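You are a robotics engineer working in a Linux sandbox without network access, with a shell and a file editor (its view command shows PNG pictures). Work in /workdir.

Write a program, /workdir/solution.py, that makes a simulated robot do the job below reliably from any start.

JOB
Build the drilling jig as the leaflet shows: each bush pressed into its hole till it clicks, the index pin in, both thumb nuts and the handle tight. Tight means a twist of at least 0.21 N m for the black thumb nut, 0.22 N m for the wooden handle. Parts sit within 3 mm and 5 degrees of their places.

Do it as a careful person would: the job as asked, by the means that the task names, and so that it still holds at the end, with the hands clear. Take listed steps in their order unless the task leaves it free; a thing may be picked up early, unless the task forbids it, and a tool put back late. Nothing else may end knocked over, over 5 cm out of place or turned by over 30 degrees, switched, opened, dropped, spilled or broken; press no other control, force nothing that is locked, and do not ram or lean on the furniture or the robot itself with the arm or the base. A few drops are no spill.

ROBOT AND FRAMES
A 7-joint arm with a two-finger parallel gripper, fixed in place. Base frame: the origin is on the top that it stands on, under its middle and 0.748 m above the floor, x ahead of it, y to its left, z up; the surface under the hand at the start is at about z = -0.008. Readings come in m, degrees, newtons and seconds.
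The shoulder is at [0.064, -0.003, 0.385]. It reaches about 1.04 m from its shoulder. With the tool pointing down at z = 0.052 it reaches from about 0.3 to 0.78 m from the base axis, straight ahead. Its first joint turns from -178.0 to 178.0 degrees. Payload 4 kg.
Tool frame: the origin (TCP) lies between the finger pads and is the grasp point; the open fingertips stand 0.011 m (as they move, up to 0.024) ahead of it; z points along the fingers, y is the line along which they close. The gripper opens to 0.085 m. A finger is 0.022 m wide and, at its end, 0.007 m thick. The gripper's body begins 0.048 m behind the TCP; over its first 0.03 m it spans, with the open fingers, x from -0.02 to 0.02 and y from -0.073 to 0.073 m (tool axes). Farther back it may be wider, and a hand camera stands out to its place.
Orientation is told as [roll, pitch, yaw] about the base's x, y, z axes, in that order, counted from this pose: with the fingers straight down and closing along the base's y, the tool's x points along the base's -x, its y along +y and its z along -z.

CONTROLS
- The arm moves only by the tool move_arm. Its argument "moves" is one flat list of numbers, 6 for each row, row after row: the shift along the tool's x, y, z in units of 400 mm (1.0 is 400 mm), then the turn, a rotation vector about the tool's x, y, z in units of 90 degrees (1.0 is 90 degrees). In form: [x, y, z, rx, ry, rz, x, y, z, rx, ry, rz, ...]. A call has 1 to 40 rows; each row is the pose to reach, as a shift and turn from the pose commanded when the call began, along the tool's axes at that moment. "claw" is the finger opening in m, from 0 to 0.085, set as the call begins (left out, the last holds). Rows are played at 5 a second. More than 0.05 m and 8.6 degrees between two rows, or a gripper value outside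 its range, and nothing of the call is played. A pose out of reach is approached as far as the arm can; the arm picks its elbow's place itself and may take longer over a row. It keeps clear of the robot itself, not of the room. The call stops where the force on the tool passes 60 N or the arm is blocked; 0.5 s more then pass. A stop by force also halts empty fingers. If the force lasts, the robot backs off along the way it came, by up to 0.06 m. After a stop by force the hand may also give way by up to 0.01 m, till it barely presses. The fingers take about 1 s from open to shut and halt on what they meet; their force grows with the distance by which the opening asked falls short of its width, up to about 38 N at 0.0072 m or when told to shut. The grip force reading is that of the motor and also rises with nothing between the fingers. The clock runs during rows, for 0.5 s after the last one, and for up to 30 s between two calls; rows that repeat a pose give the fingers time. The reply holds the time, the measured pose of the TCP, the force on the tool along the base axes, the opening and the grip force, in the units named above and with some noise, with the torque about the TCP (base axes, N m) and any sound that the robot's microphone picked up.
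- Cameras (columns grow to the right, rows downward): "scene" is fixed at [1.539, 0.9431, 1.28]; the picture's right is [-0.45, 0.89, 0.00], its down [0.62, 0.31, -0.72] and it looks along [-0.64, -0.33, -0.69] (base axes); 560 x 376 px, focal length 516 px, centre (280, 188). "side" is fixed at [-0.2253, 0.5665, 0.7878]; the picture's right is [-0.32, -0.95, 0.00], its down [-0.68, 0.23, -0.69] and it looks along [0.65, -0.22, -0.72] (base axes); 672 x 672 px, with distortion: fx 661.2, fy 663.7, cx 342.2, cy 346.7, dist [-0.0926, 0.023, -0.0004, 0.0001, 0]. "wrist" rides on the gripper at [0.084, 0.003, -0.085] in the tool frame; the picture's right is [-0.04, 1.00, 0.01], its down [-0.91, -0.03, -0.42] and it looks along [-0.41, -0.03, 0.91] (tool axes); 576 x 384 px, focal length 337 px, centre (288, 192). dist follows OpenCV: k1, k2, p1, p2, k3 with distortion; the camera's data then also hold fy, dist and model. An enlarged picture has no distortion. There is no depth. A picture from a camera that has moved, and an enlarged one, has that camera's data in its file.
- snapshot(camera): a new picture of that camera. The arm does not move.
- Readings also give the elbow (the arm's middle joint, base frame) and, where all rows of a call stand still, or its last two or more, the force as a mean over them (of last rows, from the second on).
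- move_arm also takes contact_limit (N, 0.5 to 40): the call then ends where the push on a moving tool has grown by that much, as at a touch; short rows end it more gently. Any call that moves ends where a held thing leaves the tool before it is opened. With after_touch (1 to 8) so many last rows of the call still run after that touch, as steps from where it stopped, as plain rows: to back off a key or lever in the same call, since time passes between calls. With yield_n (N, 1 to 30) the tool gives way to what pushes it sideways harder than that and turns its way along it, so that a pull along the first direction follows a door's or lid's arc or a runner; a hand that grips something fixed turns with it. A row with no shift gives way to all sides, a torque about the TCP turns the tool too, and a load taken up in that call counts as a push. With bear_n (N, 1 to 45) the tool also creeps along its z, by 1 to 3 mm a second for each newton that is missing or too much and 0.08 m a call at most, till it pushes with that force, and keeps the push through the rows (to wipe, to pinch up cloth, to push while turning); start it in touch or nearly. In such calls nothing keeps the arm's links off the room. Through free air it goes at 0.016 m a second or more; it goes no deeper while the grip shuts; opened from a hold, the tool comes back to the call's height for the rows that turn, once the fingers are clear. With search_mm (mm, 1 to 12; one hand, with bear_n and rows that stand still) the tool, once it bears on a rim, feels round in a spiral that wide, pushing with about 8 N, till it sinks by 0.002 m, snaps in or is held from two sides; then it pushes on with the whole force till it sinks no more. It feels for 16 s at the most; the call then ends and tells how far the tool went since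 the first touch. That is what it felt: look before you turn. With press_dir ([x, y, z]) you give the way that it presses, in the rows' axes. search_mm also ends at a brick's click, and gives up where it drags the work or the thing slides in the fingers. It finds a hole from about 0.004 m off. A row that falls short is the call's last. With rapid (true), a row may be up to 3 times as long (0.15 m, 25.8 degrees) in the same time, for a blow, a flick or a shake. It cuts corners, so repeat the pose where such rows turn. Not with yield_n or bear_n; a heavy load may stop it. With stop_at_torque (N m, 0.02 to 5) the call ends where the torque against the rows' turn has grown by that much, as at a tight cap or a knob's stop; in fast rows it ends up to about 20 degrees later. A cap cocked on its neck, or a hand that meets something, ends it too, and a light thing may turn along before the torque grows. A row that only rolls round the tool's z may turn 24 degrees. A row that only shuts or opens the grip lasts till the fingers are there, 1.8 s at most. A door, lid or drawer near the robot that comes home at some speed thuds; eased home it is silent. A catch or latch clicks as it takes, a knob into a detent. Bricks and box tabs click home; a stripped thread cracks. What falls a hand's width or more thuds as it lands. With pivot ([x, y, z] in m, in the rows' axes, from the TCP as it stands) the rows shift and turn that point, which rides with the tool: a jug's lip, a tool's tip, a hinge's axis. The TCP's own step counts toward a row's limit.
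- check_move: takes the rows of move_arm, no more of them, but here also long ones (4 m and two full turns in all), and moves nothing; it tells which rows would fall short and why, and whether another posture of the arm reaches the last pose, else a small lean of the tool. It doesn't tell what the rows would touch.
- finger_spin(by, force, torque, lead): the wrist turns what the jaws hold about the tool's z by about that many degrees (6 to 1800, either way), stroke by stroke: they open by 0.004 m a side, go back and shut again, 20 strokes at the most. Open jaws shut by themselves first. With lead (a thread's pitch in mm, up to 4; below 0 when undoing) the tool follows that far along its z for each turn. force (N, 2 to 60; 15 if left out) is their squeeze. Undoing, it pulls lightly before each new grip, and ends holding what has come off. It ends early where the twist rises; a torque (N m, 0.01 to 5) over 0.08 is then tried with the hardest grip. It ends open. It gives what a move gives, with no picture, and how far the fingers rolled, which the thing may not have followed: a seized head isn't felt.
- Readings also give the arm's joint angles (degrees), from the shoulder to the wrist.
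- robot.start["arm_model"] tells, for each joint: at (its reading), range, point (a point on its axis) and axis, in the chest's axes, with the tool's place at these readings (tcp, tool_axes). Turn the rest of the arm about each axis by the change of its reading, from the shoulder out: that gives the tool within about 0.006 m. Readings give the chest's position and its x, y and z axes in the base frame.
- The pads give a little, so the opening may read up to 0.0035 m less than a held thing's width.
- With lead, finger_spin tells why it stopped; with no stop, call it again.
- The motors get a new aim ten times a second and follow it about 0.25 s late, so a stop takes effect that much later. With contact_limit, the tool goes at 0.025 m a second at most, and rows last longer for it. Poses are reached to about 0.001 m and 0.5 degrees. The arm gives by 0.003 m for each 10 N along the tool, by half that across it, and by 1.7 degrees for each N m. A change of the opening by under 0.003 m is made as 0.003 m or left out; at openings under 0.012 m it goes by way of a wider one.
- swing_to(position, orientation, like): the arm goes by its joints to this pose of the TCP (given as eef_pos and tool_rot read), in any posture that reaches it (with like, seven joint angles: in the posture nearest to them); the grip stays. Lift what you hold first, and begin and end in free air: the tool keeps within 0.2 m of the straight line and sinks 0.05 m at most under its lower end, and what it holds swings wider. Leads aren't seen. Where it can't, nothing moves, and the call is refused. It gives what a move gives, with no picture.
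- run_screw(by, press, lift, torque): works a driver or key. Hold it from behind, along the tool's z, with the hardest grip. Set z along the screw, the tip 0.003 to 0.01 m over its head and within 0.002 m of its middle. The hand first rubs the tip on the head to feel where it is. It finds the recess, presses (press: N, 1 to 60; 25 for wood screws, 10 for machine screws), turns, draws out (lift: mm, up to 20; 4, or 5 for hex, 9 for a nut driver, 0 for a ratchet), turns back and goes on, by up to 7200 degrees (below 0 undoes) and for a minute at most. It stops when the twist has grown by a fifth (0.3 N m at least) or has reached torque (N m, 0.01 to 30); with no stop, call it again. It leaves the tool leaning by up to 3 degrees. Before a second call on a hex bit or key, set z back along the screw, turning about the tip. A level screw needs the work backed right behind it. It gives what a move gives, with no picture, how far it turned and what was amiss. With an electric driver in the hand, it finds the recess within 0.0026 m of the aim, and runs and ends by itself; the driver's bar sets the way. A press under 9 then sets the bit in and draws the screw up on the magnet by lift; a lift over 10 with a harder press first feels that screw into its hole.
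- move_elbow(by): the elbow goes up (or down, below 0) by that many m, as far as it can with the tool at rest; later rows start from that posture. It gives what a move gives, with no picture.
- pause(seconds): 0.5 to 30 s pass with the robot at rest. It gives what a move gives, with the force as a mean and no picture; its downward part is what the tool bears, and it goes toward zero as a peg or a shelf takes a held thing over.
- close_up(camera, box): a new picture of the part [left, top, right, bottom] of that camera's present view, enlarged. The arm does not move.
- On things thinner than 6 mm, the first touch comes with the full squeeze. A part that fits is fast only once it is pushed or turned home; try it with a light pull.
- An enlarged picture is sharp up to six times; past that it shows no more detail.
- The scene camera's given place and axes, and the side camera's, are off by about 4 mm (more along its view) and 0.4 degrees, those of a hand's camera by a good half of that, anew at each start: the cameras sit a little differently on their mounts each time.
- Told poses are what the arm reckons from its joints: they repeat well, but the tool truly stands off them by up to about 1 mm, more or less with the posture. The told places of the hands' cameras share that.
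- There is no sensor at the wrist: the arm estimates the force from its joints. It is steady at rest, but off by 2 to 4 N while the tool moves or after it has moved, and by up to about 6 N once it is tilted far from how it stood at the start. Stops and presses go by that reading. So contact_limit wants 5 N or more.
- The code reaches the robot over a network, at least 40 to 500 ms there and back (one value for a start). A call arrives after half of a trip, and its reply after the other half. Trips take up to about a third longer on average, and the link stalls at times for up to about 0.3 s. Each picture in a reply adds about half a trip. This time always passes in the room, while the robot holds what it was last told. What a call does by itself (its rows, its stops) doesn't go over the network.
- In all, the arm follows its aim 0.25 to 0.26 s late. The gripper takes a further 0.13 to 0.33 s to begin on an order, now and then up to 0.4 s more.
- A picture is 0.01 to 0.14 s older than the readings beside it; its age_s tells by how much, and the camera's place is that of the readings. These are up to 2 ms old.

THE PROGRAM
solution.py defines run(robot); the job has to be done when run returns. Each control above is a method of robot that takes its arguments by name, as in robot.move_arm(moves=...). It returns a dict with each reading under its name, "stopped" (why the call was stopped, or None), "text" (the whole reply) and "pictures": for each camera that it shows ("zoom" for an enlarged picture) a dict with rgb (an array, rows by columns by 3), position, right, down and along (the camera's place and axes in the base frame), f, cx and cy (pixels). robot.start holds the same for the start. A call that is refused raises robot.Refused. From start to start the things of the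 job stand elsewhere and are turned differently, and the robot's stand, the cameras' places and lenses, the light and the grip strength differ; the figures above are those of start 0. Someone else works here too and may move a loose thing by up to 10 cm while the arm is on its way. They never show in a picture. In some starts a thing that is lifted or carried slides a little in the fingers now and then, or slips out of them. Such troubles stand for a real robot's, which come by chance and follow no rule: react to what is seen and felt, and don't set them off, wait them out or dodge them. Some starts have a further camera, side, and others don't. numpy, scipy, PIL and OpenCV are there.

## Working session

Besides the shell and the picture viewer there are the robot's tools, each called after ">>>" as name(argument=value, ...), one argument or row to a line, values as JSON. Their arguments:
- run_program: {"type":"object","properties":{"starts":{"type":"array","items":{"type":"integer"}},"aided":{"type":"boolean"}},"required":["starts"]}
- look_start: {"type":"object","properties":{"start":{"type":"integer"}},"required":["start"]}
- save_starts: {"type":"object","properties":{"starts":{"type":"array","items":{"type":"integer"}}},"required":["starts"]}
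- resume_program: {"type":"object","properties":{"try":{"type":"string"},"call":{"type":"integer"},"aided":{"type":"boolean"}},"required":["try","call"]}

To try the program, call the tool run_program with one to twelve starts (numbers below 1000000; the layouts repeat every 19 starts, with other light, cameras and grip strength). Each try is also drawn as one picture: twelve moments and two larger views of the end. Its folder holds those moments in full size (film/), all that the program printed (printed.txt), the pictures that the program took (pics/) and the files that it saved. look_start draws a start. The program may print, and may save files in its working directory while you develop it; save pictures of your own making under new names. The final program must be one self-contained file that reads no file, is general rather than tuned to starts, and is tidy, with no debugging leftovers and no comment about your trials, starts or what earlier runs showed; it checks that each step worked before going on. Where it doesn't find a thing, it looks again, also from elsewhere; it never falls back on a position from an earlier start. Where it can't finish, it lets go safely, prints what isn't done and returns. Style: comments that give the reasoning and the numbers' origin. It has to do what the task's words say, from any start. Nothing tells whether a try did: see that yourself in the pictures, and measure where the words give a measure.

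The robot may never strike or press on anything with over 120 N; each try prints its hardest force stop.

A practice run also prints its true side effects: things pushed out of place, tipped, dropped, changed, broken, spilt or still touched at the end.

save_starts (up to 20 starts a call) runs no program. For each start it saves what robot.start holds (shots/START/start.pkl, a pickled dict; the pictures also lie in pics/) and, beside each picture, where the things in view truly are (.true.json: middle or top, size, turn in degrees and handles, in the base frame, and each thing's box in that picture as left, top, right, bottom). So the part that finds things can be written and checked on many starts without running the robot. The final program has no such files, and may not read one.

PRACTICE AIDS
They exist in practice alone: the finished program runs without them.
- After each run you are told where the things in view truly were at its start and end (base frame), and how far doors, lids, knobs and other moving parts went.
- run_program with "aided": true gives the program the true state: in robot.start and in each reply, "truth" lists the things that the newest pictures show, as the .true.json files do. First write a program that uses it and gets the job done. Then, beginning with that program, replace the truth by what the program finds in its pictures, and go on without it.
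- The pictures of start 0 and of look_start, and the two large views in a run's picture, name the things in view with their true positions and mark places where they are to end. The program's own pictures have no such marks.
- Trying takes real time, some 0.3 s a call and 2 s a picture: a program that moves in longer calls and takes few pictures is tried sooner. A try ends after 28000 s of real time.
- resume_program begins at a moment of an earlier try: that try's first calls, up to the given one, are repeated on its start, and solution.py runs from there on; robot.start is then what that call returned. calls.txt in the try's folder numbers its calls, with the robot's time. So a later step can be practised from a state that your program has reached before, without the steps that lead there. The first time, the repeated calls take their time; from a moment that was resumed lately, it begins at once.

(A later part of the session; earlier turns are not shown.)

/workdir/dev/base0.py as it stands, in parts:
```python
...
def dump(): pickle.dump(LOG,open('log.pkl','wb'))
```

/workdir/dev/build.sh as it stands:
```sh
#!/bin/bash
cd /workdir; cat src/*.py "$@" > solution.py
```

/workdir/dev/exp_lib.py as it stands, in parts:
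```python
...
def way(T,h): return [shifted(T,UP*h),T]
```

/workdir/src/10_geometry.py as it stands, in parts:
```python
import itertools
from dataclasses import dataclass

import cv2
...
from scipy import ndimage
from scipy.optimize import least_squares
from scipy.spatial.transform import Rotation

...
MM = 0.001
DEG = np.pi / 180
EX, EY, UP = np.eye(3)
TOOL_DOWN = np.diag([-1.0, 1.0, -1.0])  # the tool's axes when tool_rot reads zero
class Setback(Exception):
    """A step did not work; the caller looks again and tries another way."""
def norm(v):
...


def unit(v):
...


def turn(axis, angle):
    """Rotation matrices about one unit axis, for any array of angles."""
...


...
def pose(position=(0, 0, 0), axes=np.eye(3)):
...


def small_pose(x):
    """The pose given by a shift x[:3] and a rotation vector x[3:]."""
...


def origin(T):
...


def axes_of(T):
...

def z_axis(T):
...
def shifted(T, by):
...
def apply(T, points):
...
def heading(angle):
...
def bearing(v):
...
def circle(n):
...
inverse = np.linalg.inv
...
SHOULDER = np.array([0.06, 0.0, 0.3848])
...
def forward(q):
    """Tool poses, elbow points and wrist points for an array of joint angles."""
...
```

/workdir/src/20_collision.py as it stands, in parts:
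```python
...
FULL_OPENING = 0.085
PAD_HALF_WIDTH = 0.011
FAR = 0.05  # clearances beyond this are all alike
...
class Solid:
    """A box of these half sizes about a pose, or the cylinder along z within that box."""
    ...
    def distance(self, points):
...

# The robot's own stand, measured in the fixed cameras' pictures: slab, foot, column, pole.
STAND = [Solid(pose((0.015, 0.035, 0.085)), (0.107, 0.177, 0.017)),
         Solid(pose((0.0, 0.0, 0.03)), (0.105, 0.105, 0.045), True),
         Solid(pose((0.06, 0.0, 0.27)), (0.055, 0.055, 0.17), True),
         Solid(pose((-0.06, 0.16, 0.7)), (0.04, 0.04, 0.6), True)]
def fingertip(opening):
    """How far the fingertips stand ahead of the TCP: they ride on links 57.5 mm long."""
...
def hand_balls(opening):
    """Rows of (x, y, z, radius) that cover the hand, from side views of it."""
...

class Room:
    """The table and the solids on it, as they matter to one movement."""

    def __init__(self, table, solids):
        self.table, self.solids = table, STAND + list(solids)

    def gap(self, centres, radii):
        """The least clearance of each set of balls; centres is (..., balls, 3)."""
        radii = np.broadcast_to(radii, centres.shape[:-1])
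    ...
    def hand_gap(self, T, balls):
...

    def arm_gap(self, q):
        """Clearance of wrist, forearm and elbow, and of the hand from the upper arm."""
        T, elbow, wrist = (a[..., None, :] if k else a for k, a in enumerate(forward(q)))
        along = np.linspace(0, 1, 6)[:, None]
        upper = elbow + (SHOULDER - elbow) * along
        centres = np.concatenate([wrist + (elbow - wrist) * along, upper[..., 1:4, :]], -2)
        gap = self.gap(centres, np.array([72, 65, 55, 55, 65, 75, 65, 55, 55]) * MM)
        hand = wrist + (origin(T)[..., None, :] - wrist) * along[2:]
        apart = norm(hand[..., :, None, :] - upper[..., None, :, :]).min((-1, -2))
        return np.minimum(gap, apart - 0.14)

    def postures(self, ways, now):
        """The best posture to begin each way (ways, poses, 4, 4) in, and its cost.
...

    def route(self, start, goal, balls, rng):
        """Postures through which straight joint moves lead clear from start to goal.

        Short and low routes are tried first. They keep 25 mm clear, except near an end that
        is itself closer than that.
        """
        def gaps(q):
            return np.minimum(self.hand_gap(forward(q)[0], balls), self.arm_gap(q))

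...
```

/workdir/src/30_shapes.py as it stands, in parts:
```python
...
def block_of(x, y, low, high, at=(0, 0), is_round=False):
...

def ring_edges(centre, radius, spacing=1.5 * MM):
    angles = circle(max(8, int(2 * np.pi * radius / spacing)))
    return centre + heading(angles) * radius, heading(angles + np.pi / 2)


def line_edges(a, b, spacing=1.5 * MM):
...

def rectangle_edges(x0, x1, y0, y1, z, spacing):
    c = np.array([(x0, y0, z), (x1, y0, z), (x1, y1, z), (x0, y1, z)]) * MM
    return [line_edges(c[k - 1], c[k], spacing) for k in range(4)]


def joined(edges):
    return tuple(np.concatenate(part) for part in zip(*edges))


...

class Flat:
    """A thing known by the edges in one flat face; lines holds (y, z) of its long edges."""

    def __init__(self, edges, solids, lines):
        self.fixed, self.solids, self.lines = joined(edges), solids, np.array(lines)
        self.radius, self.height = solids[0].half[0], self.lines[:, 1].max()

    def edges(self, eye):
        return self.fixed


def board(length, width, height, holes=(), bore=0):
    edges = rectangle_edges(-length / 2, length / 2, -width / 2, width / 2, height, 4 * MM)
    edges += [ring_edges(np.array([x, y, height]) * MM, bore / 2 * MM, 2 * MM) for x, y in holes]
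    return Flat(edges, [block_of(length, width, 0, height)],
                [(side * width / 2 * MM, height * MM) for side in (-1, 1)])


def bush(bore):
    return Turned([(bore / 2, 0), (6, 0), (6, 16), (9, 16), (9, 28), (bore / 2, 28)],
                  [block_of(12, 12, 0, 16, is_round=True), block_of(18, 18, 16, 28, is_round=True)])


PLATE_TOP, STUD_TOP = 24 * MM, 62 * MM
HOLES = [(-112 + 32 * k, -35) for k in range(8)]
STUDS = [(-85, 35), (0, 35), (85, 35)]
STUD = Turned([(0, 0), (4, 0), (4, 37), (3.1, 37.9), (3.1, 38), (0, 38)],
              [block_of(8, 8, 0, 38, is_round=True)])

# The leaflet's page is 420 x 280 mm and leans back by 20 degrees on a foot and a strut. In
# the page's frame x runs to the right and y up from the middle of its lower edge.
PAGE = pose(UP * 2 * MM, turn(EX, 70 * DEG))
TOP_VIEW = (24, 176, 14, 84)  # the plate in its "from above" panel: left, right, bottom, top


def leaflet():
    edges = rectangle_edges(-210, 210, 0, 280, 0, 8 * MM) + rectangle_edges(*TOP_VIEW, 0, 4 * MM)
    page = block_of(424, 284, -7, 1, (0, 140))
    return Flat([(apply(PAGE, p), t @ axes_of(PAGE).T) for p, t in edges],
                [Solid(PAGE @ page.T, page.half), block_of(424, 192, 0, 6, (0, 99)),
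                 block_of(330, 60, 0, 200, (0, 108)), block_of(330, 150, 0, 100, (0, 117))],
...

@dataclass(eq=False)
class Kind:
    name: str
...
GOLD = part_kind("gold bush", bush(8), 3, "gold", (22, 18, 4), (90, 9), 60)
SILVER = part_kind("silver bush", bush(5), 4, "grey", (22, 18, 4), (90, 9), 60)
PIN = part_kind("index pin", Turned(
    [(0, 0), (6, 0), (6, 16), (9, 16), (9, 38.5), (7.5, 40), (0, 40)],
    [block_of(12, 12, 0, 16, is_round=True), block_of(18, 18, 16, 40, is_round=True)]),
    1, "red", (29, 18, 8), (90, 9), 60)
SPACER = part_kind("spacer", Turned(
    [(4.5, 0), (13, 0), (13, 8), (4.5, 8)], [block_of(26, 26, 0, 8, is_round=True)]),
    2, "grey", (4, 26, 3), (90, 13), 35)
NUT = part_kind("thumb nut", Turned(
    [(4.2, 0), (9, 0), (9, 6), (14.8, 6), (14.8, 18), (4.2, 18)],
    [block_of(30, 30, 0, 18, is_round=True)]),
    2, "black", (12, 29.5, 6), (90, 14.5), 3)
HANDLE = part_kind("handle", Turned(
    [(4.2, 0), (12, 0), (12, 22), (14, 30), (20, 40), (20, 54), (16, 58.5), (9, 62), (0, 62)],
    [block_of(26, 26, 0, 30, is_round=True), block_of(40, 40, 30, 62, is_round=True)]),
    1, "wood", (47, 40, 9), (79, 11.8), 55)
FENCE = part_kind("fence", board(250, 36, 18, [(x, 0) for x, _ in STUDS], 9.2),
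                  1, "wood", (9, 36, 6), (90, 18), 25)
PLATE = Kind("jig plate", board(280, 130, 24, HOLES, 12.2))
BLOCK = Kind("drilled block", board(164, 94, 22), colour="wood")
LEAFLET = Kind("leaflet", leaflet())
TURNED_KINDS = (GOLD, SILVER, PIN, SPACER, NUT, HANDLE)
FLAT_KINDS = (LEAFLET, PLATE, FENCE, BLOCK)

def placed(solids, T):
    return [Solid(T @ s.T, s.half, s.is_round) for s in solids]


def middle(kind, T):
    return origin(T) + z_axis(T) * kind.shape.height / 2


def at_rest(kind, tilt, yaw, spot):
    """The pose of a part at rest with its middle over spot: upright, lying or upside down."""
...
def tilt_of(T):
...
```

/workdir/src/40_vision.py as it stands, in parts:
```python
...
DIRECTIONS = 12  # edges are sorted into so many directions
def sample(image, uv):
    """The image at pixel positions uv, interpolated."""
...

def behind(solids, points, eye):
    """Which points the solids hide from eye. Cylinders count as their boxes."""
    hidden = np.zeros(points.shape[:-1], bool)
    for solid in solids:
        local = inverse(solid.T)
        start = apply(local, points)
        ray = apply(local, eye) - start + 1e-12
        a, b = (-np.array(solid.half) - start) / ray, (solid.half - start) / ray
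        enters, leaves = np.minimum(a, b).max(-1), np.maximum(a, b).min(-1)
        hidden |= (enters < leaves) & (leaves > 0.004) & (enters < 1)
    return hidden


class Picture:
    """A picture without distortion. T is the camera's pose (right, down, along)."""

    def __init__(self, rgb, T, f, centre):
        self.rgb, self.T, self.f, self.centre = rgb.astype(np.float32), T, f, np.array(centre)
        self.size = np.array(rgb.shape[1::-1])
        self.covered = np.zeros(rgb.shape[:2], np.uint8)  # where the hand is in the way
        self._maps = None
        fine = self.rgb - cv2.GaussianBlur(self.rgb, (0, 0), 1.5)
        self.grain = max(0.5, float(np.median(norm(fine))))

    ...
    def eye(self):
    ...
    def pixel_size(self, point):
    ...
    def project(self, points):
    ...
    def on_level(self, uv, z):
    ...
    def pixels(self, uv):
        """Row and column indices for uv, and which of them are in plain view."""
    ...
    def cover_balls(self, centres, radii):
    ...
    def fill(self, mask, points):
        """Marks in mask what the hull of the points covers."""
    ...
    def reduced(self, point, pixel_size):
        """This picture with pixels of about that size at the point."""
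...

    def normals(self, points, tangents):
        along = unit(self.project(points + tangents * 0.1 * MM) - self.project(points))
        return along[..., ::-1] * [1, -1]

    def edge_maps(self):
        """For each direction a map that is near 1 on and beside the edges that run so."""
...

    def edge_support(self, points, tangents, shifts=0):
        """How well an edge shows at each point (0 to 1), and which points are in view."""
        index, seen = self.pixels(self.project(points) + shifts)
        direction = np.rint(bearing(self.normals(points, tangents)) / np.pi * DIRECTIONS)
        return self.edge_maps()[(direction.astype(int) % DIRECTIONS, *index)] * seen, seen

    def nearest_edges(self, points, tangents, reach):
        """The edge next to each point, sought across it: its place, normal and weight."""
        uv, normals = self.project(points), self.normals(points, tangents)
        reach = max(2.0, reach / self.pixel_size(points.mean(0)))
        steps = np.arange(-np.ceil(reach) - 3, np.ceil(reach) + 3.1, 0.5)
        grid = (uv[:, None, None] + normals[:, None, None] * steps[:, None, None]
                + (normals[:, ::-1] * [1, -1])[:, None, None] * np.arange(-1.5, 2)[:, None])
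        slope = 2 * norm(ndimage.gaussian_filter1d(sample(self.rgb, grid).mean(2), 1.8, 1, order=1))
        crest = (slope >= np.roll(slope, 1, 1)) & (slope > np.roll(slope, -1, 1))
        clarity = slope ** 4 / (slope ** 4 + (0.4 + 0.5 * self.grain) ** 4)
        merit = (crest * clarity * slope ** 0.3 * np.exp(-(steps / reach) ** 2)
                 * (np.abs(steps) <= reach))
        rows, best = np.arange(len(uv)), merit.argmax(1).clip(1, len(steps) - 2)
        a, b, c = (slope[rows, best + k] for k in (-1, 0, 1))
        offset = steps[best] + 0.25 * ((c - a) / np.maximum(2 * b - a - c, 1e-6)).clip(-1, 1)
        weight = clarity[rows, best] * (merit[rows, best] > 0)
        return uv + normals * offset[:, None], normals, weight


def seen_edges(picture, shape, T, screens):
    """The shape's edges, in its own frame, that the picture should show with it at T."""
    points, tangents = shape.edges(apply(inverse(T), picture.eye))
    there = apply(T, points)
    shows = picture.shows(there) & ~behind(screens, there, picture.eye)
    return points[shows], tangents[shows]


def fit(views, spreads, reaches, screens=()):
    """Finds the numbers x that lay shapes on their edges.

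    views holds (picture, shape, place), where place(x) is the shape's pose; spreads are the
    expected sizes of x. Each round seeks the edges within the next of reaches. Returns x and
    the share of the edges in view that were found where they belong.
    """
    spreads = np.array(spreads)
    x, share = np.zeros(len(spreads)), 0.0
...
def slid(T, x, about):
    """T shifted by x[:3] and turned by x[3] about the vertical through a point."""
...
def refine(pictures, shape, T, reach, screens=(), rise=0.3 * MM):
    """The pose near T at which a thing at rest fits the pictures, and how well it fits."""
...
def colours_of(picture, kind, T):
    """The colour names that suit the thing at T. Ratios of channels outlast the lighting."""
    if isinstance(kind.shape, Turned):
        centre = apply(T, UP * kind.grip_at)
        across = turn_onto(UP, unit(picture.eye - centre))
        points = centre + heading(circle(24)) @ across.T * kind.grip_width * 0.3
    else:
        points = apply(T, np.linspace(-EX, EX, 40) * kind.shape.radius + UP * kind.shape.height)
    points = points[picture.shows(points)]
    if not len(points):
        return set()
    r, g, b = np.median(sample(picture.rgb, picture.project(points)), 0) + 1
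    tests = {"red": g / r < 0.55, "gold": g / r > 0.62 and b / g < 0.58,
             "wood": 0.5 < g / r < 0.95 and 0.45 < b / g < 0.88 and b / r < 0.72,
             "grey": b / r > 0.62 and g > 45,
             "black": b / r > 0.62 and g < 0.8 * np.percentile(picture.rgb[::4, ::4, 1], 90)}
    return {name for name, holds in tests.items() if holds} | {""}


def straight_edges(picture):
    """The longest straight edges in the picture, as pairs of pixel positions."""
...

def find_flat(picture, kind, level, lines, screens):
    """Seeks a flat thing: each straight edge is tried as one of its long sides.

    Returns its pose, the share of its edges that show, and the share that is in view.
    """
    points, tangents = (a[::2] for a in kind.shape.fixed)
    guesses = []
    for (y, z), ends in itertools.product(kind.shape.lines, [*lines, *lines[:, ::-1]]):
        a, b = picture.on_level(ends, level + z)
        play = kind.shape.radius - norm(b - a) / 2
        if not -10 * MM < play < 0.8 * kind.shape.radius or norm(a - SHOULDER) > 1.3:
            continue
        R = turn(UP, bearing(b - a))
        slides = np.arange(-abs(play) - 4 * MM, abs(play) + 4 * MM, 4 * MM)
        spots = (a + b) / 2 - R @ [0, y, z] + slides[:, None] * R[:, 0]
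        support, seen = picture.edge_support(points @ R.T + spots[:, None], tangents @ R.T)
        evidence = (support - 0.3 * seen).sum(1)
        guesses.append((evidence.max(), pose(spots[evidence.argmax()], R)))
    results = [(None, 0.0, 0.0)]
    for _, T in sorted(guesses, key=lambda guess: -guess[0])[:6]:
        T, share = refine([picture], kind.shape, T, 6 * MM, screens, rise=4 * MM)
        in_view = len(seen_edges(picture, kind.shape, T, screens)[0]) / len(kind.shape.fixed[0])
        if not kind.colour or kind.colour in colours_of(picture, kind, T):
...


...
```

View /workdir/view/a.png

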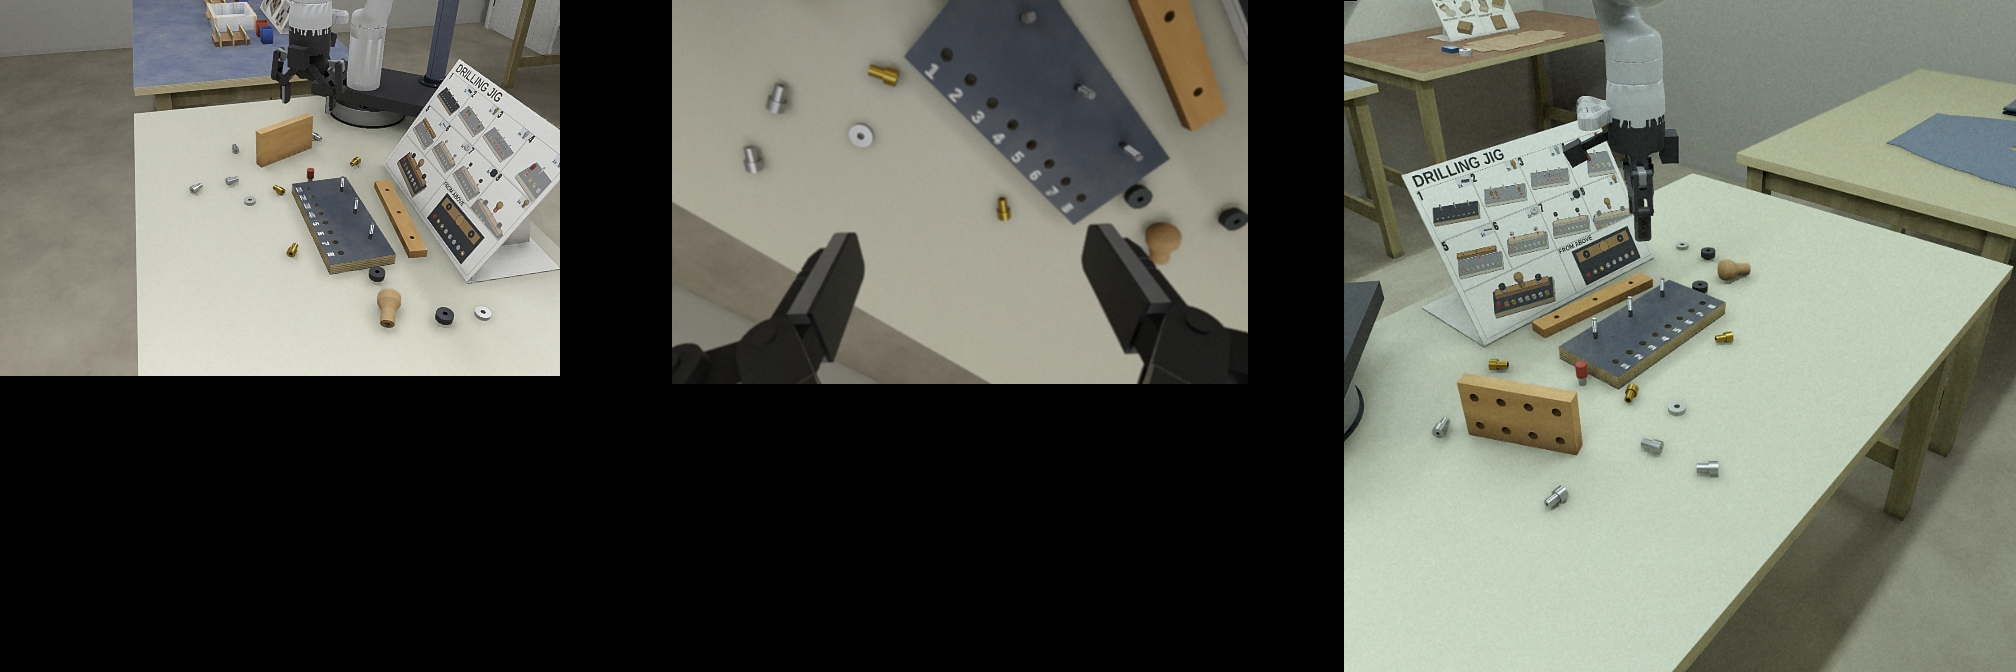

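```bash
cd /workdir && python - <<'E'
import re
s=open('src/30_shapes.py').read()
a=s.index('class Flat:'); b=s.index('def bush(bore)')
s=s[:a]+'''class Flat:
    """A thing with flat faces.

    Each of edges is ((points, tangents), normal, normal) and shows when one of these two
    faces does. Each of sides is (pose at rest, a, b): in that pose a long edge runs level
    along x from a to b, and the thing can be found by it.
    """

    def __init__(self, edges, solids, sides):
        self.points, self.tangents = joined([edge[0] for edge in edges])
        self.normals = np.concatenate([np.tile(e[1:], (len(e[0][0]), 1, 1)) for e in edges])
        self.solids, self.sides = solids, sides
        self.radius, _, self.height = solids[0].corners().max(0)

    def edges(self, eye):
        shows = (self.normals @ unit(eye - self.points)[..., None] > 0.1).any((1, 2))
        return self.points[shows], self.tangents[shows]


class Assembly:
    """Shapes that are fast to one another, as (shape, pose), and solids that lie on them."""

    def __init__(self, members, covers):
        self.members, self.covers = members, covers
        self.radius, self.height = members[0][0].radius, members[0][0].height
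        self.solids = self.solids_without(None)

    def solids_without(self, member):
        return self.covers + [solid for m in self.members if m is not member
                              for solid in placed(m[0].solids, m[1])]

    def edges(self, eye):
        found = []
        for member in self.members:
            shape, T = member
            points, tangents = moved_edges(T, *shape.edges(apply(inverse(T), eye)))
            shows = ~behind(self.solids_without(member), points, eye)
            found.append((points[shows], tangents[shows]))
        return joined(found)


def board(length, width, height, rests, holes=(), bore=0):
    """A board that may rest on so many of these: its face, its long side, its end."""
    body, edges, sides = block_of(length, width, 0, height), [], []
    for k in range(3):
        along, a, b = np.roll(np.eye(3), k, 0)
        for faces in itertools.product((a, -a), (b, -b)):
            ends = origin(body.T) + (sum(faces) + [-along, along]) * body.half
            edges.append((line_edges(*ends, 4 * MM), *faces))
    for hole, (z, face) in itertools.product(holes, ((0, -UP), (height, UP))):
        edges.append((ring_edges(np.array([*hole, z]) * MM, bore / 2 * MM), face, face))
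    for R in (np.eye(3), turn(EX, np.pi / 2), np.roll(np.eye(3), 1, 1))[:rests]:
        x, y, z = np.abs(R) @ body.half
        rest = pose(UP * z, R) @ inverse(body.T)
        sides += [(rest, *np.array([(-x, edge, 2 * z), (x, edge, 2 * z)])) for edge in (-y, y)]
    return Flat(edges, [body], sides)


'''+s[b:]
a=s.index("# The leaflet's page is"); b=s.index('@dataclass(eq=False)\nclass Kind')
s=s[:a]+'''# The leaflet's page is 420 x 300 mm and leans back by 30 degrees on a foot and two struts.
# In the page's frame x runs to the right and y up from the middle of its lower edge. Its
# "from above" panel draws the finished jig about this point, at this scale.
PAGE = pose(UP * 4 * MM, turn(EX, 60 * DEG))
DRAWING_AT, DRAWING_SCALE = np.array([100, 44.5]), 0.525


def leaflet():
    drawn = [(DRAWING_AT + np.multiply(at, DRAWING_SCALE), np.multiply(size, DRAWING_SCALE))
             for at, size in (((0, 0), (280, 130)), (STUDS[1], (250, 36)))]
    edges, sides = [], []
    for at, size in [((0, 150), (420, 300))] + drawn:
        square = np.array([(-1, -1, 0), (1, -1, 0), (1, 1, 0), (-1, 1, 0)]) / 2
        c = apply(PAGE, (square * [*size, 0] + [*at, 0]) * MM)
        edges += [(line_edges(c[k - 1], c[k], size[0] / 40 * MM), z_axis(PAGE), z_axis(PAGE))
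                  for k in range(4)]
        sides += [(pose(), c[0], c[1]), (pose(), c[3], c[2])]
    stand = [block_of(424, 192, 0, 5, (0, 99)), block_of(270, 90, 0, 150, (0, 140))]
    return Flat(edges, placed([block_of(424, 304, -6, 1, (0, 150))], PAGE) + stand, sides[:4])


'''+s[b:]
a=s.index('def rectangle_edges'); b=s.index('def joined')
s=s[:a]+'''def moved_edges(T, points, tangents):
    return apply(T, points), tangents @ axes_of(T).T


'''+s[b:]
a=s.index('def placed(solids'); b=s.index('def middle(kind')
placed=s[a:b]; s=s[:a]+s[b:]
s=s.replace('def ring_edges',placed+'def ring_edges',1)
s=s.replace("board(250, 36, 18, [(x, 0)","board(250, 36, 18, 2, [(x, 0)").replace("board(280, 130, 24, HOLES","board(280, 130, 24, 1, HOLES").replace("board(164, 94, 22)","board(164, 94, 22, 3)")
open('src/30_shapes.py','w').write(s)

s=open('src/40_vision.py').read()
a=s.index('def behind('); b=s.index('class Picture')
beh=s[a:b]; s=s[:a]+s[b:]
a=s.index('def find_flat(')
s=s[:a]+'''def find_flat(picture, kind, shape, level, lines, screens):
    """Seeks a flat thing: each straight edge is tried as one of its long sides.

    Returns its pose, the share of its edges that show, and the share that is in view.
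    """
    guesses = []
    for (rest, start, end), ends in itertools.product(kind.shape.sides, [*lines, *lines[:, ::-1]]):
        a, b = picture.on_level(ends, level + start[2])
        length, seen_length = norm(end - start), norm(b - a)
        if not 0.25 * length < seen_length < length + 20 * MM or norm(a - SHOULDER) > 1.3:
            continue
        T = pose((a + b) / 2, turn(UP, bearing(b - a))) @ pose(-(start + end) / 2) @ rest
        points, tangents = moved_edges(T, *kind.shape.edges(apply(inverse(T), picture.eye)))
        play = abs(length - seen_length) / 2 + 4 * MM
        slides = np.arange(-play, play, 4 * MM)[:, None] * unit(b - a)
        support, seen = picture.edge_support(points[::2] + slides[:, None], tangents[::2])
        evidence = (support - 0.3 * seen).sum(1)
        guesses.append((evidence.max(), shifted(T, slides[evidence.argmax()])))
    results = [(None, 0.0, 0.0)]
    for evidence, T in sorted(guesses, key=lambda guess: -guess[0])[:6]:
        if evidence > 5 and kind.colour in colours_of(picture, kind, T):
            T, share = refine([picture], shape, T, 6 * MM, screens, rise=4 * MM)
            results.append((T, share, share_in_view(picture, shape, T, screens)))
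    return max(results, key=lambda result: (result[1] - 0.4) * result[2])


def find_spots(picture, level, known):
    """Places where something small stands out from its ground, and how much, plainest first.

    A wide median filter keeps long edges and soft shadows but wipes out small things.
    """
    pixel = 1.4 * MM
    top = picture.from_above(level + 9 * MM, pixel)
    ground = cv2.medianBlur(top.rgb.astype(np.uint8), int(0.04 / pixel) * 2 + 1)
    taken = top.covered.copy()
    for solid in known:
        top.fill(taken, Solid(solid.T, np.array(solid.half) + 3 * MM).corners())
    contrast = np.minimum(norm(cv2.GaussianBlur(top.rgb, (0, 0), 0.8) - ground), 60)
    edges = top.edge_maps().max(0)
    salience = np.sqrt(cv2.GaussianBlur(contrast * (1 - taken), (0, 0), 6 * MM / pixel)
                       * cv2.GaussianBlur(edges * (1 - taken), (0, 0), 9 * MM / pixel))
    peaks = (salience == ndimage.maximum_filter(salience, int(0.03 / pixel))) & (salience > 1)
    rows, columns = np.nonzero(peaks & (taken == 0))
    spots = top.on_level(np.stack([columns, rows], -1), level + 9 * MM) - UP * 9 * MM
    return sorted(zip(spots, salience[rows, columns]), key=lambda spot: -spot[1])


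def identify(picture, spot, kinds, screens):
    """Which turned part rests near spot, and how: (kind, pose, share of its edges found)."""
    small = picture.reduced(spot, 0.6 * MM)
    guesses = []
    for kind in kinds:
        span = int((9 * MM + kind.shape.height / 4) / small.pixel_size(spot))
        rests = [(0, 0), (np.pi, 0)][:1 if kind is SPACER else 2]
        rests += [(np.pi / 2, yaw) for yaw in circle(60 if kind is HANDLE else 36)]
        for tilt, yaw in rests:
            T = at_rest(kind, tilt, yaw, spot)
            edges = moved_edges(T, *kind.shape.edges(apply(inverse(T), small.eye)))
            evidence, shift = small.best_shift(*edges, span)
            centre = middle(kind, T)
            moved = small.on_level(small.project(centre) + shift, centre[2])
            guesses.append((evidence, kind, shifted(T, moved - centre)))
    guesses.sort(key=lambda guess: -guess[0])
    suiting = (g for g in guesses[:80] if g[1].colour in colours_of(small, *g[1:]))
    sharp = picture.reduced(spot, 0.22 * MM)
    best, most = (None, None, 0.0), 0.0
    for _, kind, T in itertools.islice(suiting, 6):
        T, share = refine([sharp], kind.shape, T, 1.6 * MM, screens)
        evidence = (share - 0.35) * len(seen_edges(sharp, kind.shape, T, screens)[0])
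        if evidence > most:
            best, most = (kind, T, share), evidence
    return best


'''
s=s.replace('''    def normals(self, points, tangents):''','''    def from_above(self, level, pixel_size):
        """This picture as if taken straight down, with pixels of that size on the level."""
        height = self.eye[2] - level
        corners = self.on_level(self.size * [(0, 0), (0, 1), (1, 0), (1, 1)], level) - self.eye
        low, high = np.sort(corners.clip(-1.4 * height, 1.4 * height), 0)[[0, -1]]
        x, y = np.meshgrid(np.arange(low[0], high[0], pixel_size),
                           np.arange(high[1], low[1], -pixel_size))
        ground = self.eye + np.stack([x, y, np.full_like(x, -height)], -1)
        source = self.reduced(self.on_level(self.size / 2, level), pixel_size * 0.7)
        top = Picture(sample(source.rgb, source.project(ground)), pose(self.eye, turn(EX, np.pi)),
                      height / pixel_size, np.array([-low[0], high[1]]) / pixel_size)
        top.covered, top.grain = np.uint8(~self.shows(ground)), source.grain
        return top

    def normals(self, points, tangents):''')
a=s.index('    def edge_support('); b=s.index('    def nearest_edges')
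s=s[:a]+'''    def directions(self, points, tangents):
        angles = bearing(self.normals(points, tangents))
        return np.rint(angles / np.pi * DIRECTIONS).astype(int) % DIRECTIONS

    def edge_support(self, points, tangents):
        """How well an edge shows at each point (0 to 1), and which points are in view."""
        index, seen = self.pixels(self.project(points))
        return self.edge_maps()[(self.directions(points, tangents), *index)] * seen, seen

    def best_shift(self, points, tangents, span):
        """The shift, within span pixels, that lays the most of these edges on seen ones."""
        if span not in self._windows:
            gain = (self.edge_maps() - 0.4) * (self.covered == 0)
            self._windows[span] = np.lib.stride_tricks.sliding_window_view(
                np.pad(gain, ((0,), (span,), (span,))), (2 * span + 1,) * 2, (1, 2))
        index = self.directions(points, tangents), *self.pixels(self.project(points))[0]
        _, evidence, _, at = cv2.minMaxLoc(self._windows[span][index].sum(0))
        return evidence, np.array(at) - span

'''+s[b:]
s=s.replace("self._maps = None\n","self._maps, self._windows = None, {}\n",1)
s=s.replace('''def fit(views''','''def share_in_view(picture, shape, T, screens):
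    facing = shape.edges(apply(inverse(T), picture.eye))[0]
    return len(seen_edges(picture, shape, T, screens)[0]) / max(len(facing), 1)


def fit(views''',1)
s=s.replace('''                there = apply(T, points)
                found = picture.nearest_edges(there, tangents @ axes_of(T).T, reach)
''','''                there, along = moved_edges(T, points, tangents)
                found = picture.nearest_edges(there, along, reach)
''')
s=s.replace("np.linspace(-EX, EX, 40) * kind.shape.radius + UP * kind.shape.height)","np.linspace(-EX, EX, 40) * kind.shape.radius + UP * kind.shape.height / 2)")
s=s.replace("        return set()\n","        return {\"\"}\n")
open('src/40_vision.py','w').write(s)

s=open('src/20_collision.py').read()
s=s.replace("# The robot's own stand,",beh+"# The robot's own stand,",1)
a=s.index('class Room:'); b=s.index('    def arm_gap')
s=s[:a]+'''def ball_centres(T, balls):
    return balls[:, :3] @ np.swapaxes(axes_of(T), -1, -2) + origin(T)[..., None, :]


class Room:
    """The table and the solids on it, as they matter to one movement."""

    def __init__(self, table, solids):
        self.table, self.solids = table, STAND + list(solids)

    def solid_gap(self, centres, radii):
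        """The least distance of each set of balls from the solids; centres is (..., balls, 3)."""
        radii = np.broadcast_to(radii, centres.shape[:-1])
        gap = np.full(radii.shape, FAR)
        lows, highs = ([centres[..., k] + side * radii for k in range(3)] for side in (-1, 1))
        for solid in self.solids:
            corners = solid.corners()
            low, high = corners.min(0) - FAR, corners.max(0) + FAR
            near = lows[2] < high[2]
            for k in (0, 1):
                near &= (highs[k] > low[k]) & (lows[k] < high[k])
            gap[near] = np.minimum(gap[near], solid.distance(centres[near]) - radii[near])
        return gap.min(-1)

    def gap(self, centres, radii):
        return np.minimum((centres[..., 2] - radii).min(-1) - self.table,
                          self.solid_gap(centres, radii))

'''+s[b:]
s=s.replace("self.hand_gap(forward(q)[0], balls)","self.gap(ball_centres(forward(q)[0], balls), balls[:, 3])")
s=s.replace("balls[:, 3]), self.arm_gap(q))","balls[:, 3]),\n                              self.arm_gap(q))")
s=s.replace('''    def route(self''','''    def rate(self, ways, balls, now):
        """As postures, but a way also costs more the closer the balls come to anything."""
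        centres, radii = ball_centres(ways, balls), balls[:, 3] * 1.1
        gap = self.solid_gap(centres, radii).min(-1)
        free = np.minimum(gap, (centres[..., 2] - radii).min((1, 2)) - self.table) > 0.5 * MM
        q, cost = np.zeros((len(ways), 7)), np.full(len(ways), np.inf)
        q[free], cost[free] = self.postures(ways[free], now)
        return q, cost + 4 * np.exp(-gap.clip(0) / (4 * MM))

    def route(self''',1)
open('src/20_collision.py','w').write(s)
E
cat > src/50_arm.py <<'E'
# ---------------------------------------------------------------------------
# The robot's controls.
# ---------------------------------------------------------------------------

ROW_TIME = 0.2
TOUCH = 6.0  # N; the force reading is off by up to 4 N while the arm moves
CREEP = 0.008  # m/s; a stop comes 0.25 s late, which then adds about 4 N


@dataclass(eq=False)
class Thing:
    kind: Kind
    T: np.ndarray


class Dropped(Setback):
    """The part has left the fingers."""


def picture_of(data, camera_error=np.eye(4)):
    axes = Rotation.from_matrix(np.c_[data["right"], data["down"], data["along"]]).as_matrix()
    return Picture(data["rgb"], pose(data["position"], axes) @ camera_error, data["f"],
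                   (data["cx"] - 0.5, data["cy"] - 0.5))


class Arm:
    """The controls in terms of poses, the latest readings, and what the fingers hold."""

    def __init__(self, robot):
        self.robot = robot
        self.load = None  # the held Thing, with its pose in the tool's frame
        self.sounds = ""
        self.call("pause", seconds=0.5)
        self.lens = picture_of(robot.snapshot(camera="wrist")["pictures"]["wrist"])
        self.told_mount, self.camera_error = inverse(self.T) @ self.lens.T, np.eye(4)

    def call(self, control, **arguments):
        try:
            reply = getattr(self.robot, control)(**arguments)
        except self.robot.Refused as refusal:
            raise Setback(f"{control} was refused: {refusal}") from refusal
        turned = Rotation.from_euler("xyz", reply["tool_rot"], degrees=True).as_matrix()
        self.T = pose(reply["eef_pos"], turned @ TOOL_DOWN)
        self.q = np.array(reply["joint angles"]) * DEG
        self.width, self.stopped = reply["gripper_width"], reply["stopped"] or ""
        self.force = np.array(reply["contact_force"])
        self.sounds += str(reply.get("heard", ""))
        if self.load and ("left the tool" in self.stopped or self.width < 3 * MM):
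            name, self.load = self.load.kind.name, None
            raise Dropped(f"the {name} slipped out of the fingers")
        return reply

    def move(self, T, speed=0.12, limit=None):
        """Goes straight to T, or until the push has grown by limit. Tells if it got there."""
        step = inverse(self.T) @ T
        twist = Rotation.from_matrix(axes_of(step)).as_rotvec()
        count = int(min(39, max(norm(origin(step)) / speed / ROW_TIME, norm(twist) / (6 * DEG)))) + 1
        rows = np.linspace(0, np.r_[origin(step) / 0.4, twist / (90 * DEG)], count + 1)[1:]
        options = {"contact_limit": limit} if limit else {}
        self.call("move_arm", moves=rows.ravel().tolist(), **options)
        return not self.stopped

    def shift(self, by, speed=0.12, limit=None):
        return self.move(shifted(self.T, by), speed, limit)

    def settle(self, T):
        """Goes to T and takes out the millimetre or so that a single move leaves."""
        for _ in range(4):
            self.move(T, 0.06)
            left = inverse(self.T) @ T
            if norm(origin(left)) < 0.25 * MM and np.abs(axes_of(left) - np.eye(3)).max() < 0.2 * DEG:
                return
        if norm(origin(left)) > 2 * MM:
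            raise Setback("the arm did not get to its place")

    def set_opening(self, opening):
        self.call("move_arm", moves=[0.0] * 6, claw=float(np.clip(opening, 0, FULL_OPENING)))

    def swing(self, goal):
        """A straight joint move, in parts short enough that swing_to adds no detour."""
        count = int(np.abs(goal - self.q).max() / (60 * DEG)) + 1
        for q in np.linspace(self.q, goal, count + 1)[1:]:
            T = forward(q)[0]
            angles = Rotation.from_matrix(axes_of(T) @ TOOL_DOWN).as_euler("xyz", degrees=True)
            self.call("swing_to", position=origin(T).tolist(), orientation=angles.tolist(),
                      like=(q / DEG).tolist())
            if self.stopped:
                raise Setback(f"the arm was stopped on its way: {self.stopped}")

    def balls(self):
        """The hand and its load as they are now."""
        balls = hand_balls(max(self.width, 0))
        return np.vstack([balls, load_balls(self.load.kind, self.load.T)]) if self.load else balls

    def picture(self, point=None, radius=1.0):
        """An enlarged picture of what is within radius of the point, or of the whole view."""
        size = self.lens.size
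        centre = half = size / 2
        if point is not None:
            self.lens.T = self.T @ self.told_mount @ self.camera_error
            half = size * np.clip(radius / self.lens.pixel_size(point) / size[1], 1 / 12, 1 / 2)
            centre = self.lens.project(point).clip(half, size - half)
        box = np.rint(np.r_[centre - half, centre + half]).astype(int).tolist()
        data = self.robot.close_up(camera="wrist", box=box)["pictures"]["zoom"]
        picture, balls = picture_of(data, self.camera_error), hand_balls(max(self.width, 0))
        picture.cover_balls(ball_centres(self.T, balls), balls[:, 3])
        return picture


def load_balls(kind, T):
    """Points on a part at pose T, as balls of no size, 12 mm apart at the most."""
    points = []
    for solid in placed(kind.shape.solids, T):
        x, y, z = (np.linspace(-h, h, int(h / (6 * MM)) + 2) for h in solid.half)
        plan = heading(circle(12))[:, :2] * x[-1] if solid.is_round else itertools.product(x, y)
        points.append(apply(solid.T, [(*p, height) for p in plan for height in z]))
    return np.pad(np.concatenate(points), ((0, 0), (0, 1)))


E
cat > src/60_bench.py <<'E'
# ---------------------------------------------------------------------------
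# The bench: what lies where, and the looking that keeps that up to date.
# ---------------------------------------------------------------------------

TALLEST_THING = 0.28  # the leaflet, with the table's height in doubt
CAMERA_DOWN = np.array([EY, EX, -UP]).T
# A thing is looked at 8 degrees above the picture's middle, clear of the fingertips.
GAZE = pose(axes=turn(EX, 8 * DEG))


class Bench:
    def __init__(self, arm):
        self.arm, self.rng = arm, np.random.default_rng(0)
        self.table = 0.0  # until it is measured: the robot stands on it
        self.things = []
        self.jig = jig_shape([])

    def all(self, kind):
        return [thing for thing in self.things if thing.kind is kind]

    def the(self, kind):
        """A thing of that kind; it is looked for if none is known."""
        self.search({kind: 1})
        if not self.all(kind):
            raise Setback(f"no {kind.name} is to be seen")
        return self.all(kind)[0]

    def shape(self, kind):
        return self.jig if kind is PLATE else kind.shape

    def solids(self, without=None):
        return [solid for thing in self.things if thing is not without
                for solid in placed(self.shape(thing.kind).solids, thing.T)]

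    def screens(self, without=None):
        """All that can stand in the camera's way, apart from the hand."""
        load = self.arm.load
        held = placed(load.kind.shape.solids, self.arm.T @ load.T) if load else []
        return STAND + self.solids(without) + held

    def room(self, without=None, floor=0.0):
        return Room(self.table + (floor if self.all(LEAFLET) else TALLEST_THING),
                    self.solids(without))

    def travel(self, q):
        """Goes to a posture. With the floor raised so, it also clears parts not yet seen."""
        stops = self.room(floor=20 * MM).route(self.arm.q, q, self.arm.balls(), self.rng)
        if stops is None:
            raise Setback("there is no clear way for the arm")
        for stop in stops:
            self.arm.swing(stop)

    def go(self, ways, dislike=0.0):
        """Travels to the beginning of the best of the ways, and returns that way."""
        q, cost = self.room().rate(ways, self.arm.balls(), self.arm.q)
        best = np.argmin(cost + dislike)
        if np.isinf(cost[best]):
            raise Setback("the arm cannot get there")
        self.travel(q[best])
        return ways[best]

    def view(self, point, distance, slants, headings=circle(12), of=None):
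        """Aims the camera at a point from one of the slants (degrees), the earlier the better."""
        towards, rank = (a.ravel() for a in np.meshgrid(headings, range(len(slants))))
        R = turn(UP, towards) @ turn(EY, -np.take(slants, rank) * DEG) @ CAMERA_DOWN
        eyes = point - R[..., 2] * distance
        patch, solids = point + heading(circle(8)) * 15 * MM, STAND + self.solids(of)
        hidden = behind(solids, patch, eyes[:, None]).mean(1)
        tools = pose(eyes, R) @ inverse(self.arm.told_mount @ GAZE)
        self.go(tools[:, None], 0.3 * rank + 4 * hidden)

    # -- Finding things --

    def search(self, wanted, rounds=3):
        """Looks over the table, near the hand first, until so many of each kind are known."""
        def missing():
            return [kind for kind, count in wanted.items() if len(self.all(kind)) < count]

        focus = np.r_[origin(self.arm.T)[:2], self.table]
        foot = np.r_[SHOULDER[:2], self.table]
        for round_ in range(rounds):
            # Three rings of views 0.3 m apart cover all that the arm can reach. Each round
            # looks from between the last one's views, and heeds fainter spots.
            start = bearing(focus - foot)
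            points = [foot + heading(start + angle + round_ * 2.4 / count) * radius
                      for radius, count in ((0.24, 5), (0.5, 10), (0.77, 14))
                      for angle in circle(count)]
            for point in sorted(points, key=lambda p: norm(p - focus))[:14 + 6 * round_]:
                if not missing():
                    return
                small = missing()[0] in TURNED_KINDS
                with suppress(Setback):
                    self.view(point, *((0.42, (20, 30, 10, -15)) if small else (0.56, (10, 0, 20))))
                    self.take_stock(2.6 - 0.6 * round_ if small else np.inf)

    def take_stock(self, faintest=2.6):
        """Notes the flat things in the present view, and the small ones that stand out so."""
        picture = self.arm.picture()
        for kind in FLAT_KINDS:
            self.note_flat(picture, kind)
        if np.isfinite(faintest):
            for spot, salience in find_spots(picture, self.table, self.screens())[:16]:
                known = any(solid.distance(spot + UP * 6 * MM) < 4 * MM for solid in self.screens())
                if salience > faintest and not known and norm((spot - SHOULDER)[:2]) < 1.02:
                    self.note_part(spot)

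    def note_flat(self, picture, kind):
        """Checks a known flat thing against the picture, or seeks an unknown one in it."""
        shape = self.shape(kind)
        for thing in self.all(kind):
            screens = self.screens(thing)
            if (share_in_view(picture, shape, thing.T, screens) < 0.5
                    or refine([picture], shape, thing.T, 3 * MM, screens, 2 * MM)[1] > 0.5):
                return
            self.things.remove(thing)
        T, share, in_view = find_flat(picture, kind, shape, self.table, straight_edges(picture),
                                      self.screens())
        if share > 0.75 and in_view > 0.6:
            self.things.append(Thing(kind, T))

    def note_part(self, spot):
        kind, T, share = identify(self.arm.picture(spot + UP * 12 * MM, 50 * MM), spot,
                                  TURNED_KINDS, self.screens())
        if share > 0.7:
            self.things = [thing for thing in self.things if thing.kind in FLAT_KINDS
                           or norm(middle(thing.kind, thing.T) - middle(kind, T)) > 15 * MM]
            self.things.append(Thing(kind, T))

    # -- Measuring --

    def calibrate(self):
        """Measures the table's height and how the hand camera truly sits, both on the plate.

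        The fingertips feel the plate's top. Views from four sides agree on its place only
        with the right correction of the camera.
        """
        arm, plate = self.arm, self.the(PLATE)
        centre = apply(plate.T, UP * PLATE_TOP)
        arm.set_opening(0)
        tools, leans = pinches(centre, 0, 0, circle(8), (0, 10, 20))
        self.go(np.stack([shifted(tools, UP * up * MM) for up in (25, 3)], 1), 4 * leans)
        if arm.shift(-UP * 45 * MM, CREEP, TOUCH):
            raise Setback("the plate was not felt where it was seen")
        self.table = ball_centres(arm.T, arm.balls())[:, 2].min() - PLATE_TOP
        plate.T[2, 3] = self.table
        arm.shift(UP * 60 * MM)
        arm.set_opening(FULL_OPENING)
        pictures = []
        for angle, slants in zip(circle(4), [(35, 25, 15), (-5, 5, 15)] * 2):
            with suppress(Setback):
                self.view(centre, 0.27, slants, bearing(plate.T[:, 1]) + angle + [0, -0.4, 0.4], plate)
                pictures.append(arm.picture())

        def placing(camera):
            return lambda x: (camera @ inverse(camera @ small_pose(x[4:]))
                              @ slid(plate.T, x, centre))

        # The task gives the camera's error as a good half of 4 mm and 0.4 degrees.
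        spreads = [4 * MM, 4 * MM, 0.01 * MM, 1 * DEG] + [2 * MM] * 3 + [0.15 * DEG] * 3
        x, share = fit([(picture, self.jig, placing(picture.T)) for picture in pictures],
                       spreads, np.geomspace(8 * MM, 1 * MM, 6), self.screens(plate))
        if share < 0.6:
            raise Setback("the views of the plate do not agree")
        plate.T = slid(plate.T, x, centre)
        arm.camera_error = arm.camera_error @ small_pose(x[4:])

    def read_leaflet(self):
        """The kind of part for each hole, from the colours in the "from above" drawing."""
        leaflet = self.the(LEAFLET)
        facing = bearing(leaflet.T[:, 1]) + np.linspace(-0.9, 0.9, 7)
        self.view(apply(leaflet.T @ PAGE, (0.04, 0.1, 0)), 0.42, (35, 25, 15, 5), facing, leaflet)
        leaflet.T, share = refine([self.arm.picture()], LEAFLET.shape, leaflet.T, 8 * MM,
                                  self.screens(leaflet), 3 * MM)
        # A head is drawn 9.5 mm wide; a ring at 3.4 mm misses both its rim and its bore.
        dots = np.pad(DRAWING_AT + np.multiply(HOLES, DRAWING_SCALE), ((0, 0), (0, 1)))
        rings = apply(leaflet.T @ PAGE, (dots[:, None] + heading(circle(16)) * 3.4) * MM)
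        picture = self.arm.picture(rings.mean((0, 1)), 65 * MM)
        paper = np.percentile(picture.rgb, 85, (0, 1))
        r, g, b = (np.median(sample(picture.rgb, picture.project(rings)), 1) / paper).T
        kinds = list(np.where(g / r < 0.62, PIN, np.where(b / r < 0.72, GOLD, SILVER)))
        if share < 0.6 or not picture.shows(rings).all() or kinds.count(PIN) != 1:
            raise Setback("the leaflet could not be read")
        return kinds


E
cat > src/35_grips.py <<'E'
def jig_shape(seats):
    """The plate with its studs and the parts in these seats. Parts on studs have play."""
    members = [(PLATE.shape, pose())] + [(STUD, pose(np.r_[at, 24] * MM)) for at in STUDS]
    members += [(seat.kind.shape, seat.T) for seat in seats if seat.in_hole]
    return Assembly(members, [solid for seat in seats if not seat.in_hole
                              for solid in placed(seat.kind.shape.solids, seat.T)])


def pinches(centre, depth, width, headings, leans):
    """Tool poses that pinch level across centre, and their leans.

    The tool leans about the line of the pinch, by each of leans (degrees) toward each of
    the headings. The pads' lowest corners are depth below the centre, and the centre is in
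    the middle of what the pads cover at its height.
    """
    towards, lean = (a.ravel() for a in np.meshgrid(headings, np.multiply(leans, DEG)))
    R = turn(UP, towards) @ turn(EY, -lean) @ TOOL_DOWN
    ahead, lean = heading(towards) * np.copysign(1, lean)[:, None], np.abs(lean) + 1e-6
    back = depth * np.tan(lean)
    front = np.minimum((depth + 0.1 * MM) / np.tan(lean), 2 * PAD_HALF_WIDTH / np.cos(lean) - back)
    tip = (centre + ahead * (PAD_HALF_WIDTH * np.cos(lean) - (front - back) / 2)[:, None]
           + UP * (PAD_HALF_WIDTH * np.sin(lean) - depth)[:, None])
    return pose(tip - R[..., 2] * fingertip(width), R), lean


E
python - <<'E'
s=open('/workdir/src/20_collision.py').read()
s=s.replace("hidden = np.zeros(points.shape[:-1], bool)","hidden = np.zeros((eye - points).shape[:-1], bool)")
open('/workdir/src/20_collision.py','w').write(s)
s=open('/workdir/src/60_bench.py').read()
s=s.replace("angle + [0, -0.4, 0.4]","angle + np.array([0, -0.4, 0.4])")
open('/workdir/src/60_bench.py','w').write(s)
s=open('/workdir/src/10_geometry.py').read()
s=s.replace("import itertools\n","import itertools\nfrom contextlib import suppress\n").replace("from scipy.optimize import least_squares\n","")
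open('/workdir/src/10_geometry.py','w').write(s)
E
cat > dev/dbg.py <<'E'

# ======== debug hooks ========
import pickle, time, functools, traceback, io
np.set_printoptions(suppress=True, linewidth=220, precision=2)
PICS=[]; DEPTH=[0]; CALLS=[0]; NOW=[0.]; EVENTS=[]
def brief(v):
    if isinstance(v,Kind): return v.name
    if isinstance(v,Thing): return f'<{v.kind.name} {brief(v.T)}>'
    if isinstance(v,Picture): return f'pic{getattr(v,"no","?")}'
    if isinstance(v,np.ndarray):
        if v.shape==(4,4):
            t=tilt_of(v)/DEG
            return f'{np.round(origin(v)*1000,1)} t{t:.1f} y{bearing(v[:,0] if t<20 or t>160 else v[:,2])/DEG:.1f}'
        if v.shape==(3,): return str(np.round(v*1000,1))
        if v.shape==(7,): return str(np.round(v/DEG))
        return f'arr{v.shape}'
    if isinstance(v,(float,np.floating)): return f'{v:.4g}'
    if isinstance(v,(tuple,list)):
        if v and isinstance(v[0],Solid): return '-'
        if v is TURNED_KINDS: return 'all'
        return '('+', '.join(brief(x) for x in v[:9])+')'
    if isinstance(v,dict): return '{'+', '.join(f'{brief(k)}:{brief(x)}' for k,x in v.items())+'}'
    if isinstance(v,(str,int,bool,np.bool_,type(None))): return str(v)
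    return getattr(v,'name',type(v).__name__)
def say(*a): print(f'{NOW[0]:7.1f} #{CALLS[0]:<4d}'+' '*DEPTH[0],*a)
def trace(owner,name,enter=True,when=None):
    f=owner[name] if isinstance(owner,dict) else getattr(owner,name)
    @functools.wraps(f)
    def g(*a,**k):
        sig=name+'('+', '.join([brief(x) for x in a[0 if isinstance(owner,dict) else 1:]]+[f'{n}={brief(x)}' for n,x in k.items()])+')'
        if enter: say(sig)
        DEPTH[0]+=1; t=time.process_time()
        try: r=f(*a,**k)
        except Setback as e:
            DEPTH[0]-=1; say('!!',name if enter else sig,e); raise
        DEPTH[0]-=1
        if (not enter or r is not None) and (when is None or when(r)): say('=' if enter else sig+' =',brief(r),f'[{time.process_time()-t:.1f}s]')
        return r
    if isinstance(owner,dict): owner[name]=g
    else: setattr(owner,name,g)
STD=('t','eef_pos','tool_rot','contact_force','ft_torque','gripper_width','grip_force','stopped','text','pictures','truth','joint angles','elbow','chest position','chest axes','arm_model',"joints allow a turn about the tool's z of",'mean force')
class Proxy:
    def __init__(s,r): s._r=r; s.start=r.start; s.Refused=r.Refused; s.truth=None
    def __getattr__(s,n):
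        def f(**k):
            r=getattr(s._r,n)(**k); CALLS[0]+=1; NOW[0]=r.get('t',NOW[0]); s.truth=r.get('truth')
            extra={a:b for a,b in r.items() if a not in STD and not a.startswith('stopped')}
            if 'eef_pos' in r and (r['stopped'] or extra or 'contact_limit' in k or VERBOSE or n=='finger_spin' or norm(np.array(r['contact_force']))>9):
                say('   .',n,{a:b for a,b in k.items() if a not in('moves','position','orientation','like')},np.array(r['eef_pos'])*1000,'F',r['contact_force'],'Tz',r['ft_torque'][2],'w',r['gripper_width'],(r['stopped'] or '')[:70],extra or '')
            return r
        return f
VERBOSE=False
_picture=Arm.picture
def _pic(self,point=None,radius=1.0):
    p=_picture(self,point,radius); p.no=len(PICS)
    who=traceback.extract_stack(limit=2)[0].name
    PICS.append(dict(jpg=cv2.imencode('.png',p.rgb.astype(np.uint8))[1],T=p.T,f=p.f,centre=p.centre,tool=self.T,q=self.q,width=self.width,point=point,who=who,call=CALLS[0],truth=self.robot.truth,
        load=self.load and (self.load.kind.name,self.load.T),things=[(t.kind.name,t.T.copy()) for t in BENCH[0].things],table=BENCH[0].table,err=self.camera_error))
    return p
Arm.picture=_pic
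BENCH=[None]
_binit=Bench.__init__
def _bi(self,arm): _binit(self,arm); BENCH[0]=self
Bench.__init__=_bi
G=globals()
for n in('calibrate','read_leaflet','view'): trace(Bench,n)
trace(G,'identify',False); trace(G,'find_flat',False,lambda r:r[1]>.6)
def guarded(body):
    def run(robot):
        t=time.time()
        try: body(Proxy(robot))
        except Exception: print(traceback.format_exc())
        finally:
            b=BENCH[0]; e=b.arm.camera_error
            print('camera error',origin(e)*1000,Rotation.from_matrix(axes_of(e)).as_rotvec()/DEG,'table',b.table*1000)
            for th in b.things: print('  ',th.kind.name,brief(middle(th.kind,th.T)),brief(th.T))
            print('real',time.time()-t,'cpu',time.process_time(),'sim',NOW[0],'calls',CALLS[0],'pics',len(PICS))
            pickle.dump(dict(pics=PICS,things=[(t.kind.name,t.T) for t in b.things],err=e,table=b.table),open('log.pkl','wb'))
    return run
E
cat > dev/t_survey.py <<'E'
def body(robot):
    arm=Arm(robot); b=Bench(arm)
    arm.shift(UP*max(0,0.38-arm.T[2,3]))
    b.search({LEAFLET:1,PLATE:1,FENCE:1,BLOCK:1},1)
    b.calibrate()
    try: k=b.read_leaflet()
    except Setback: pass
    b.search({GOLD:3,SILVER:4,PIN:1,SPACER:2,NUT:2,HANDLE:1},1)
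run=guarded(body)
E
dev/build.sh dev/dbg.py dev/t_survey.py; python -c "import solution"; df -h /workdir | tail -1
```

```text
/dev/vda        252G  1.7G   80G   3% /
```

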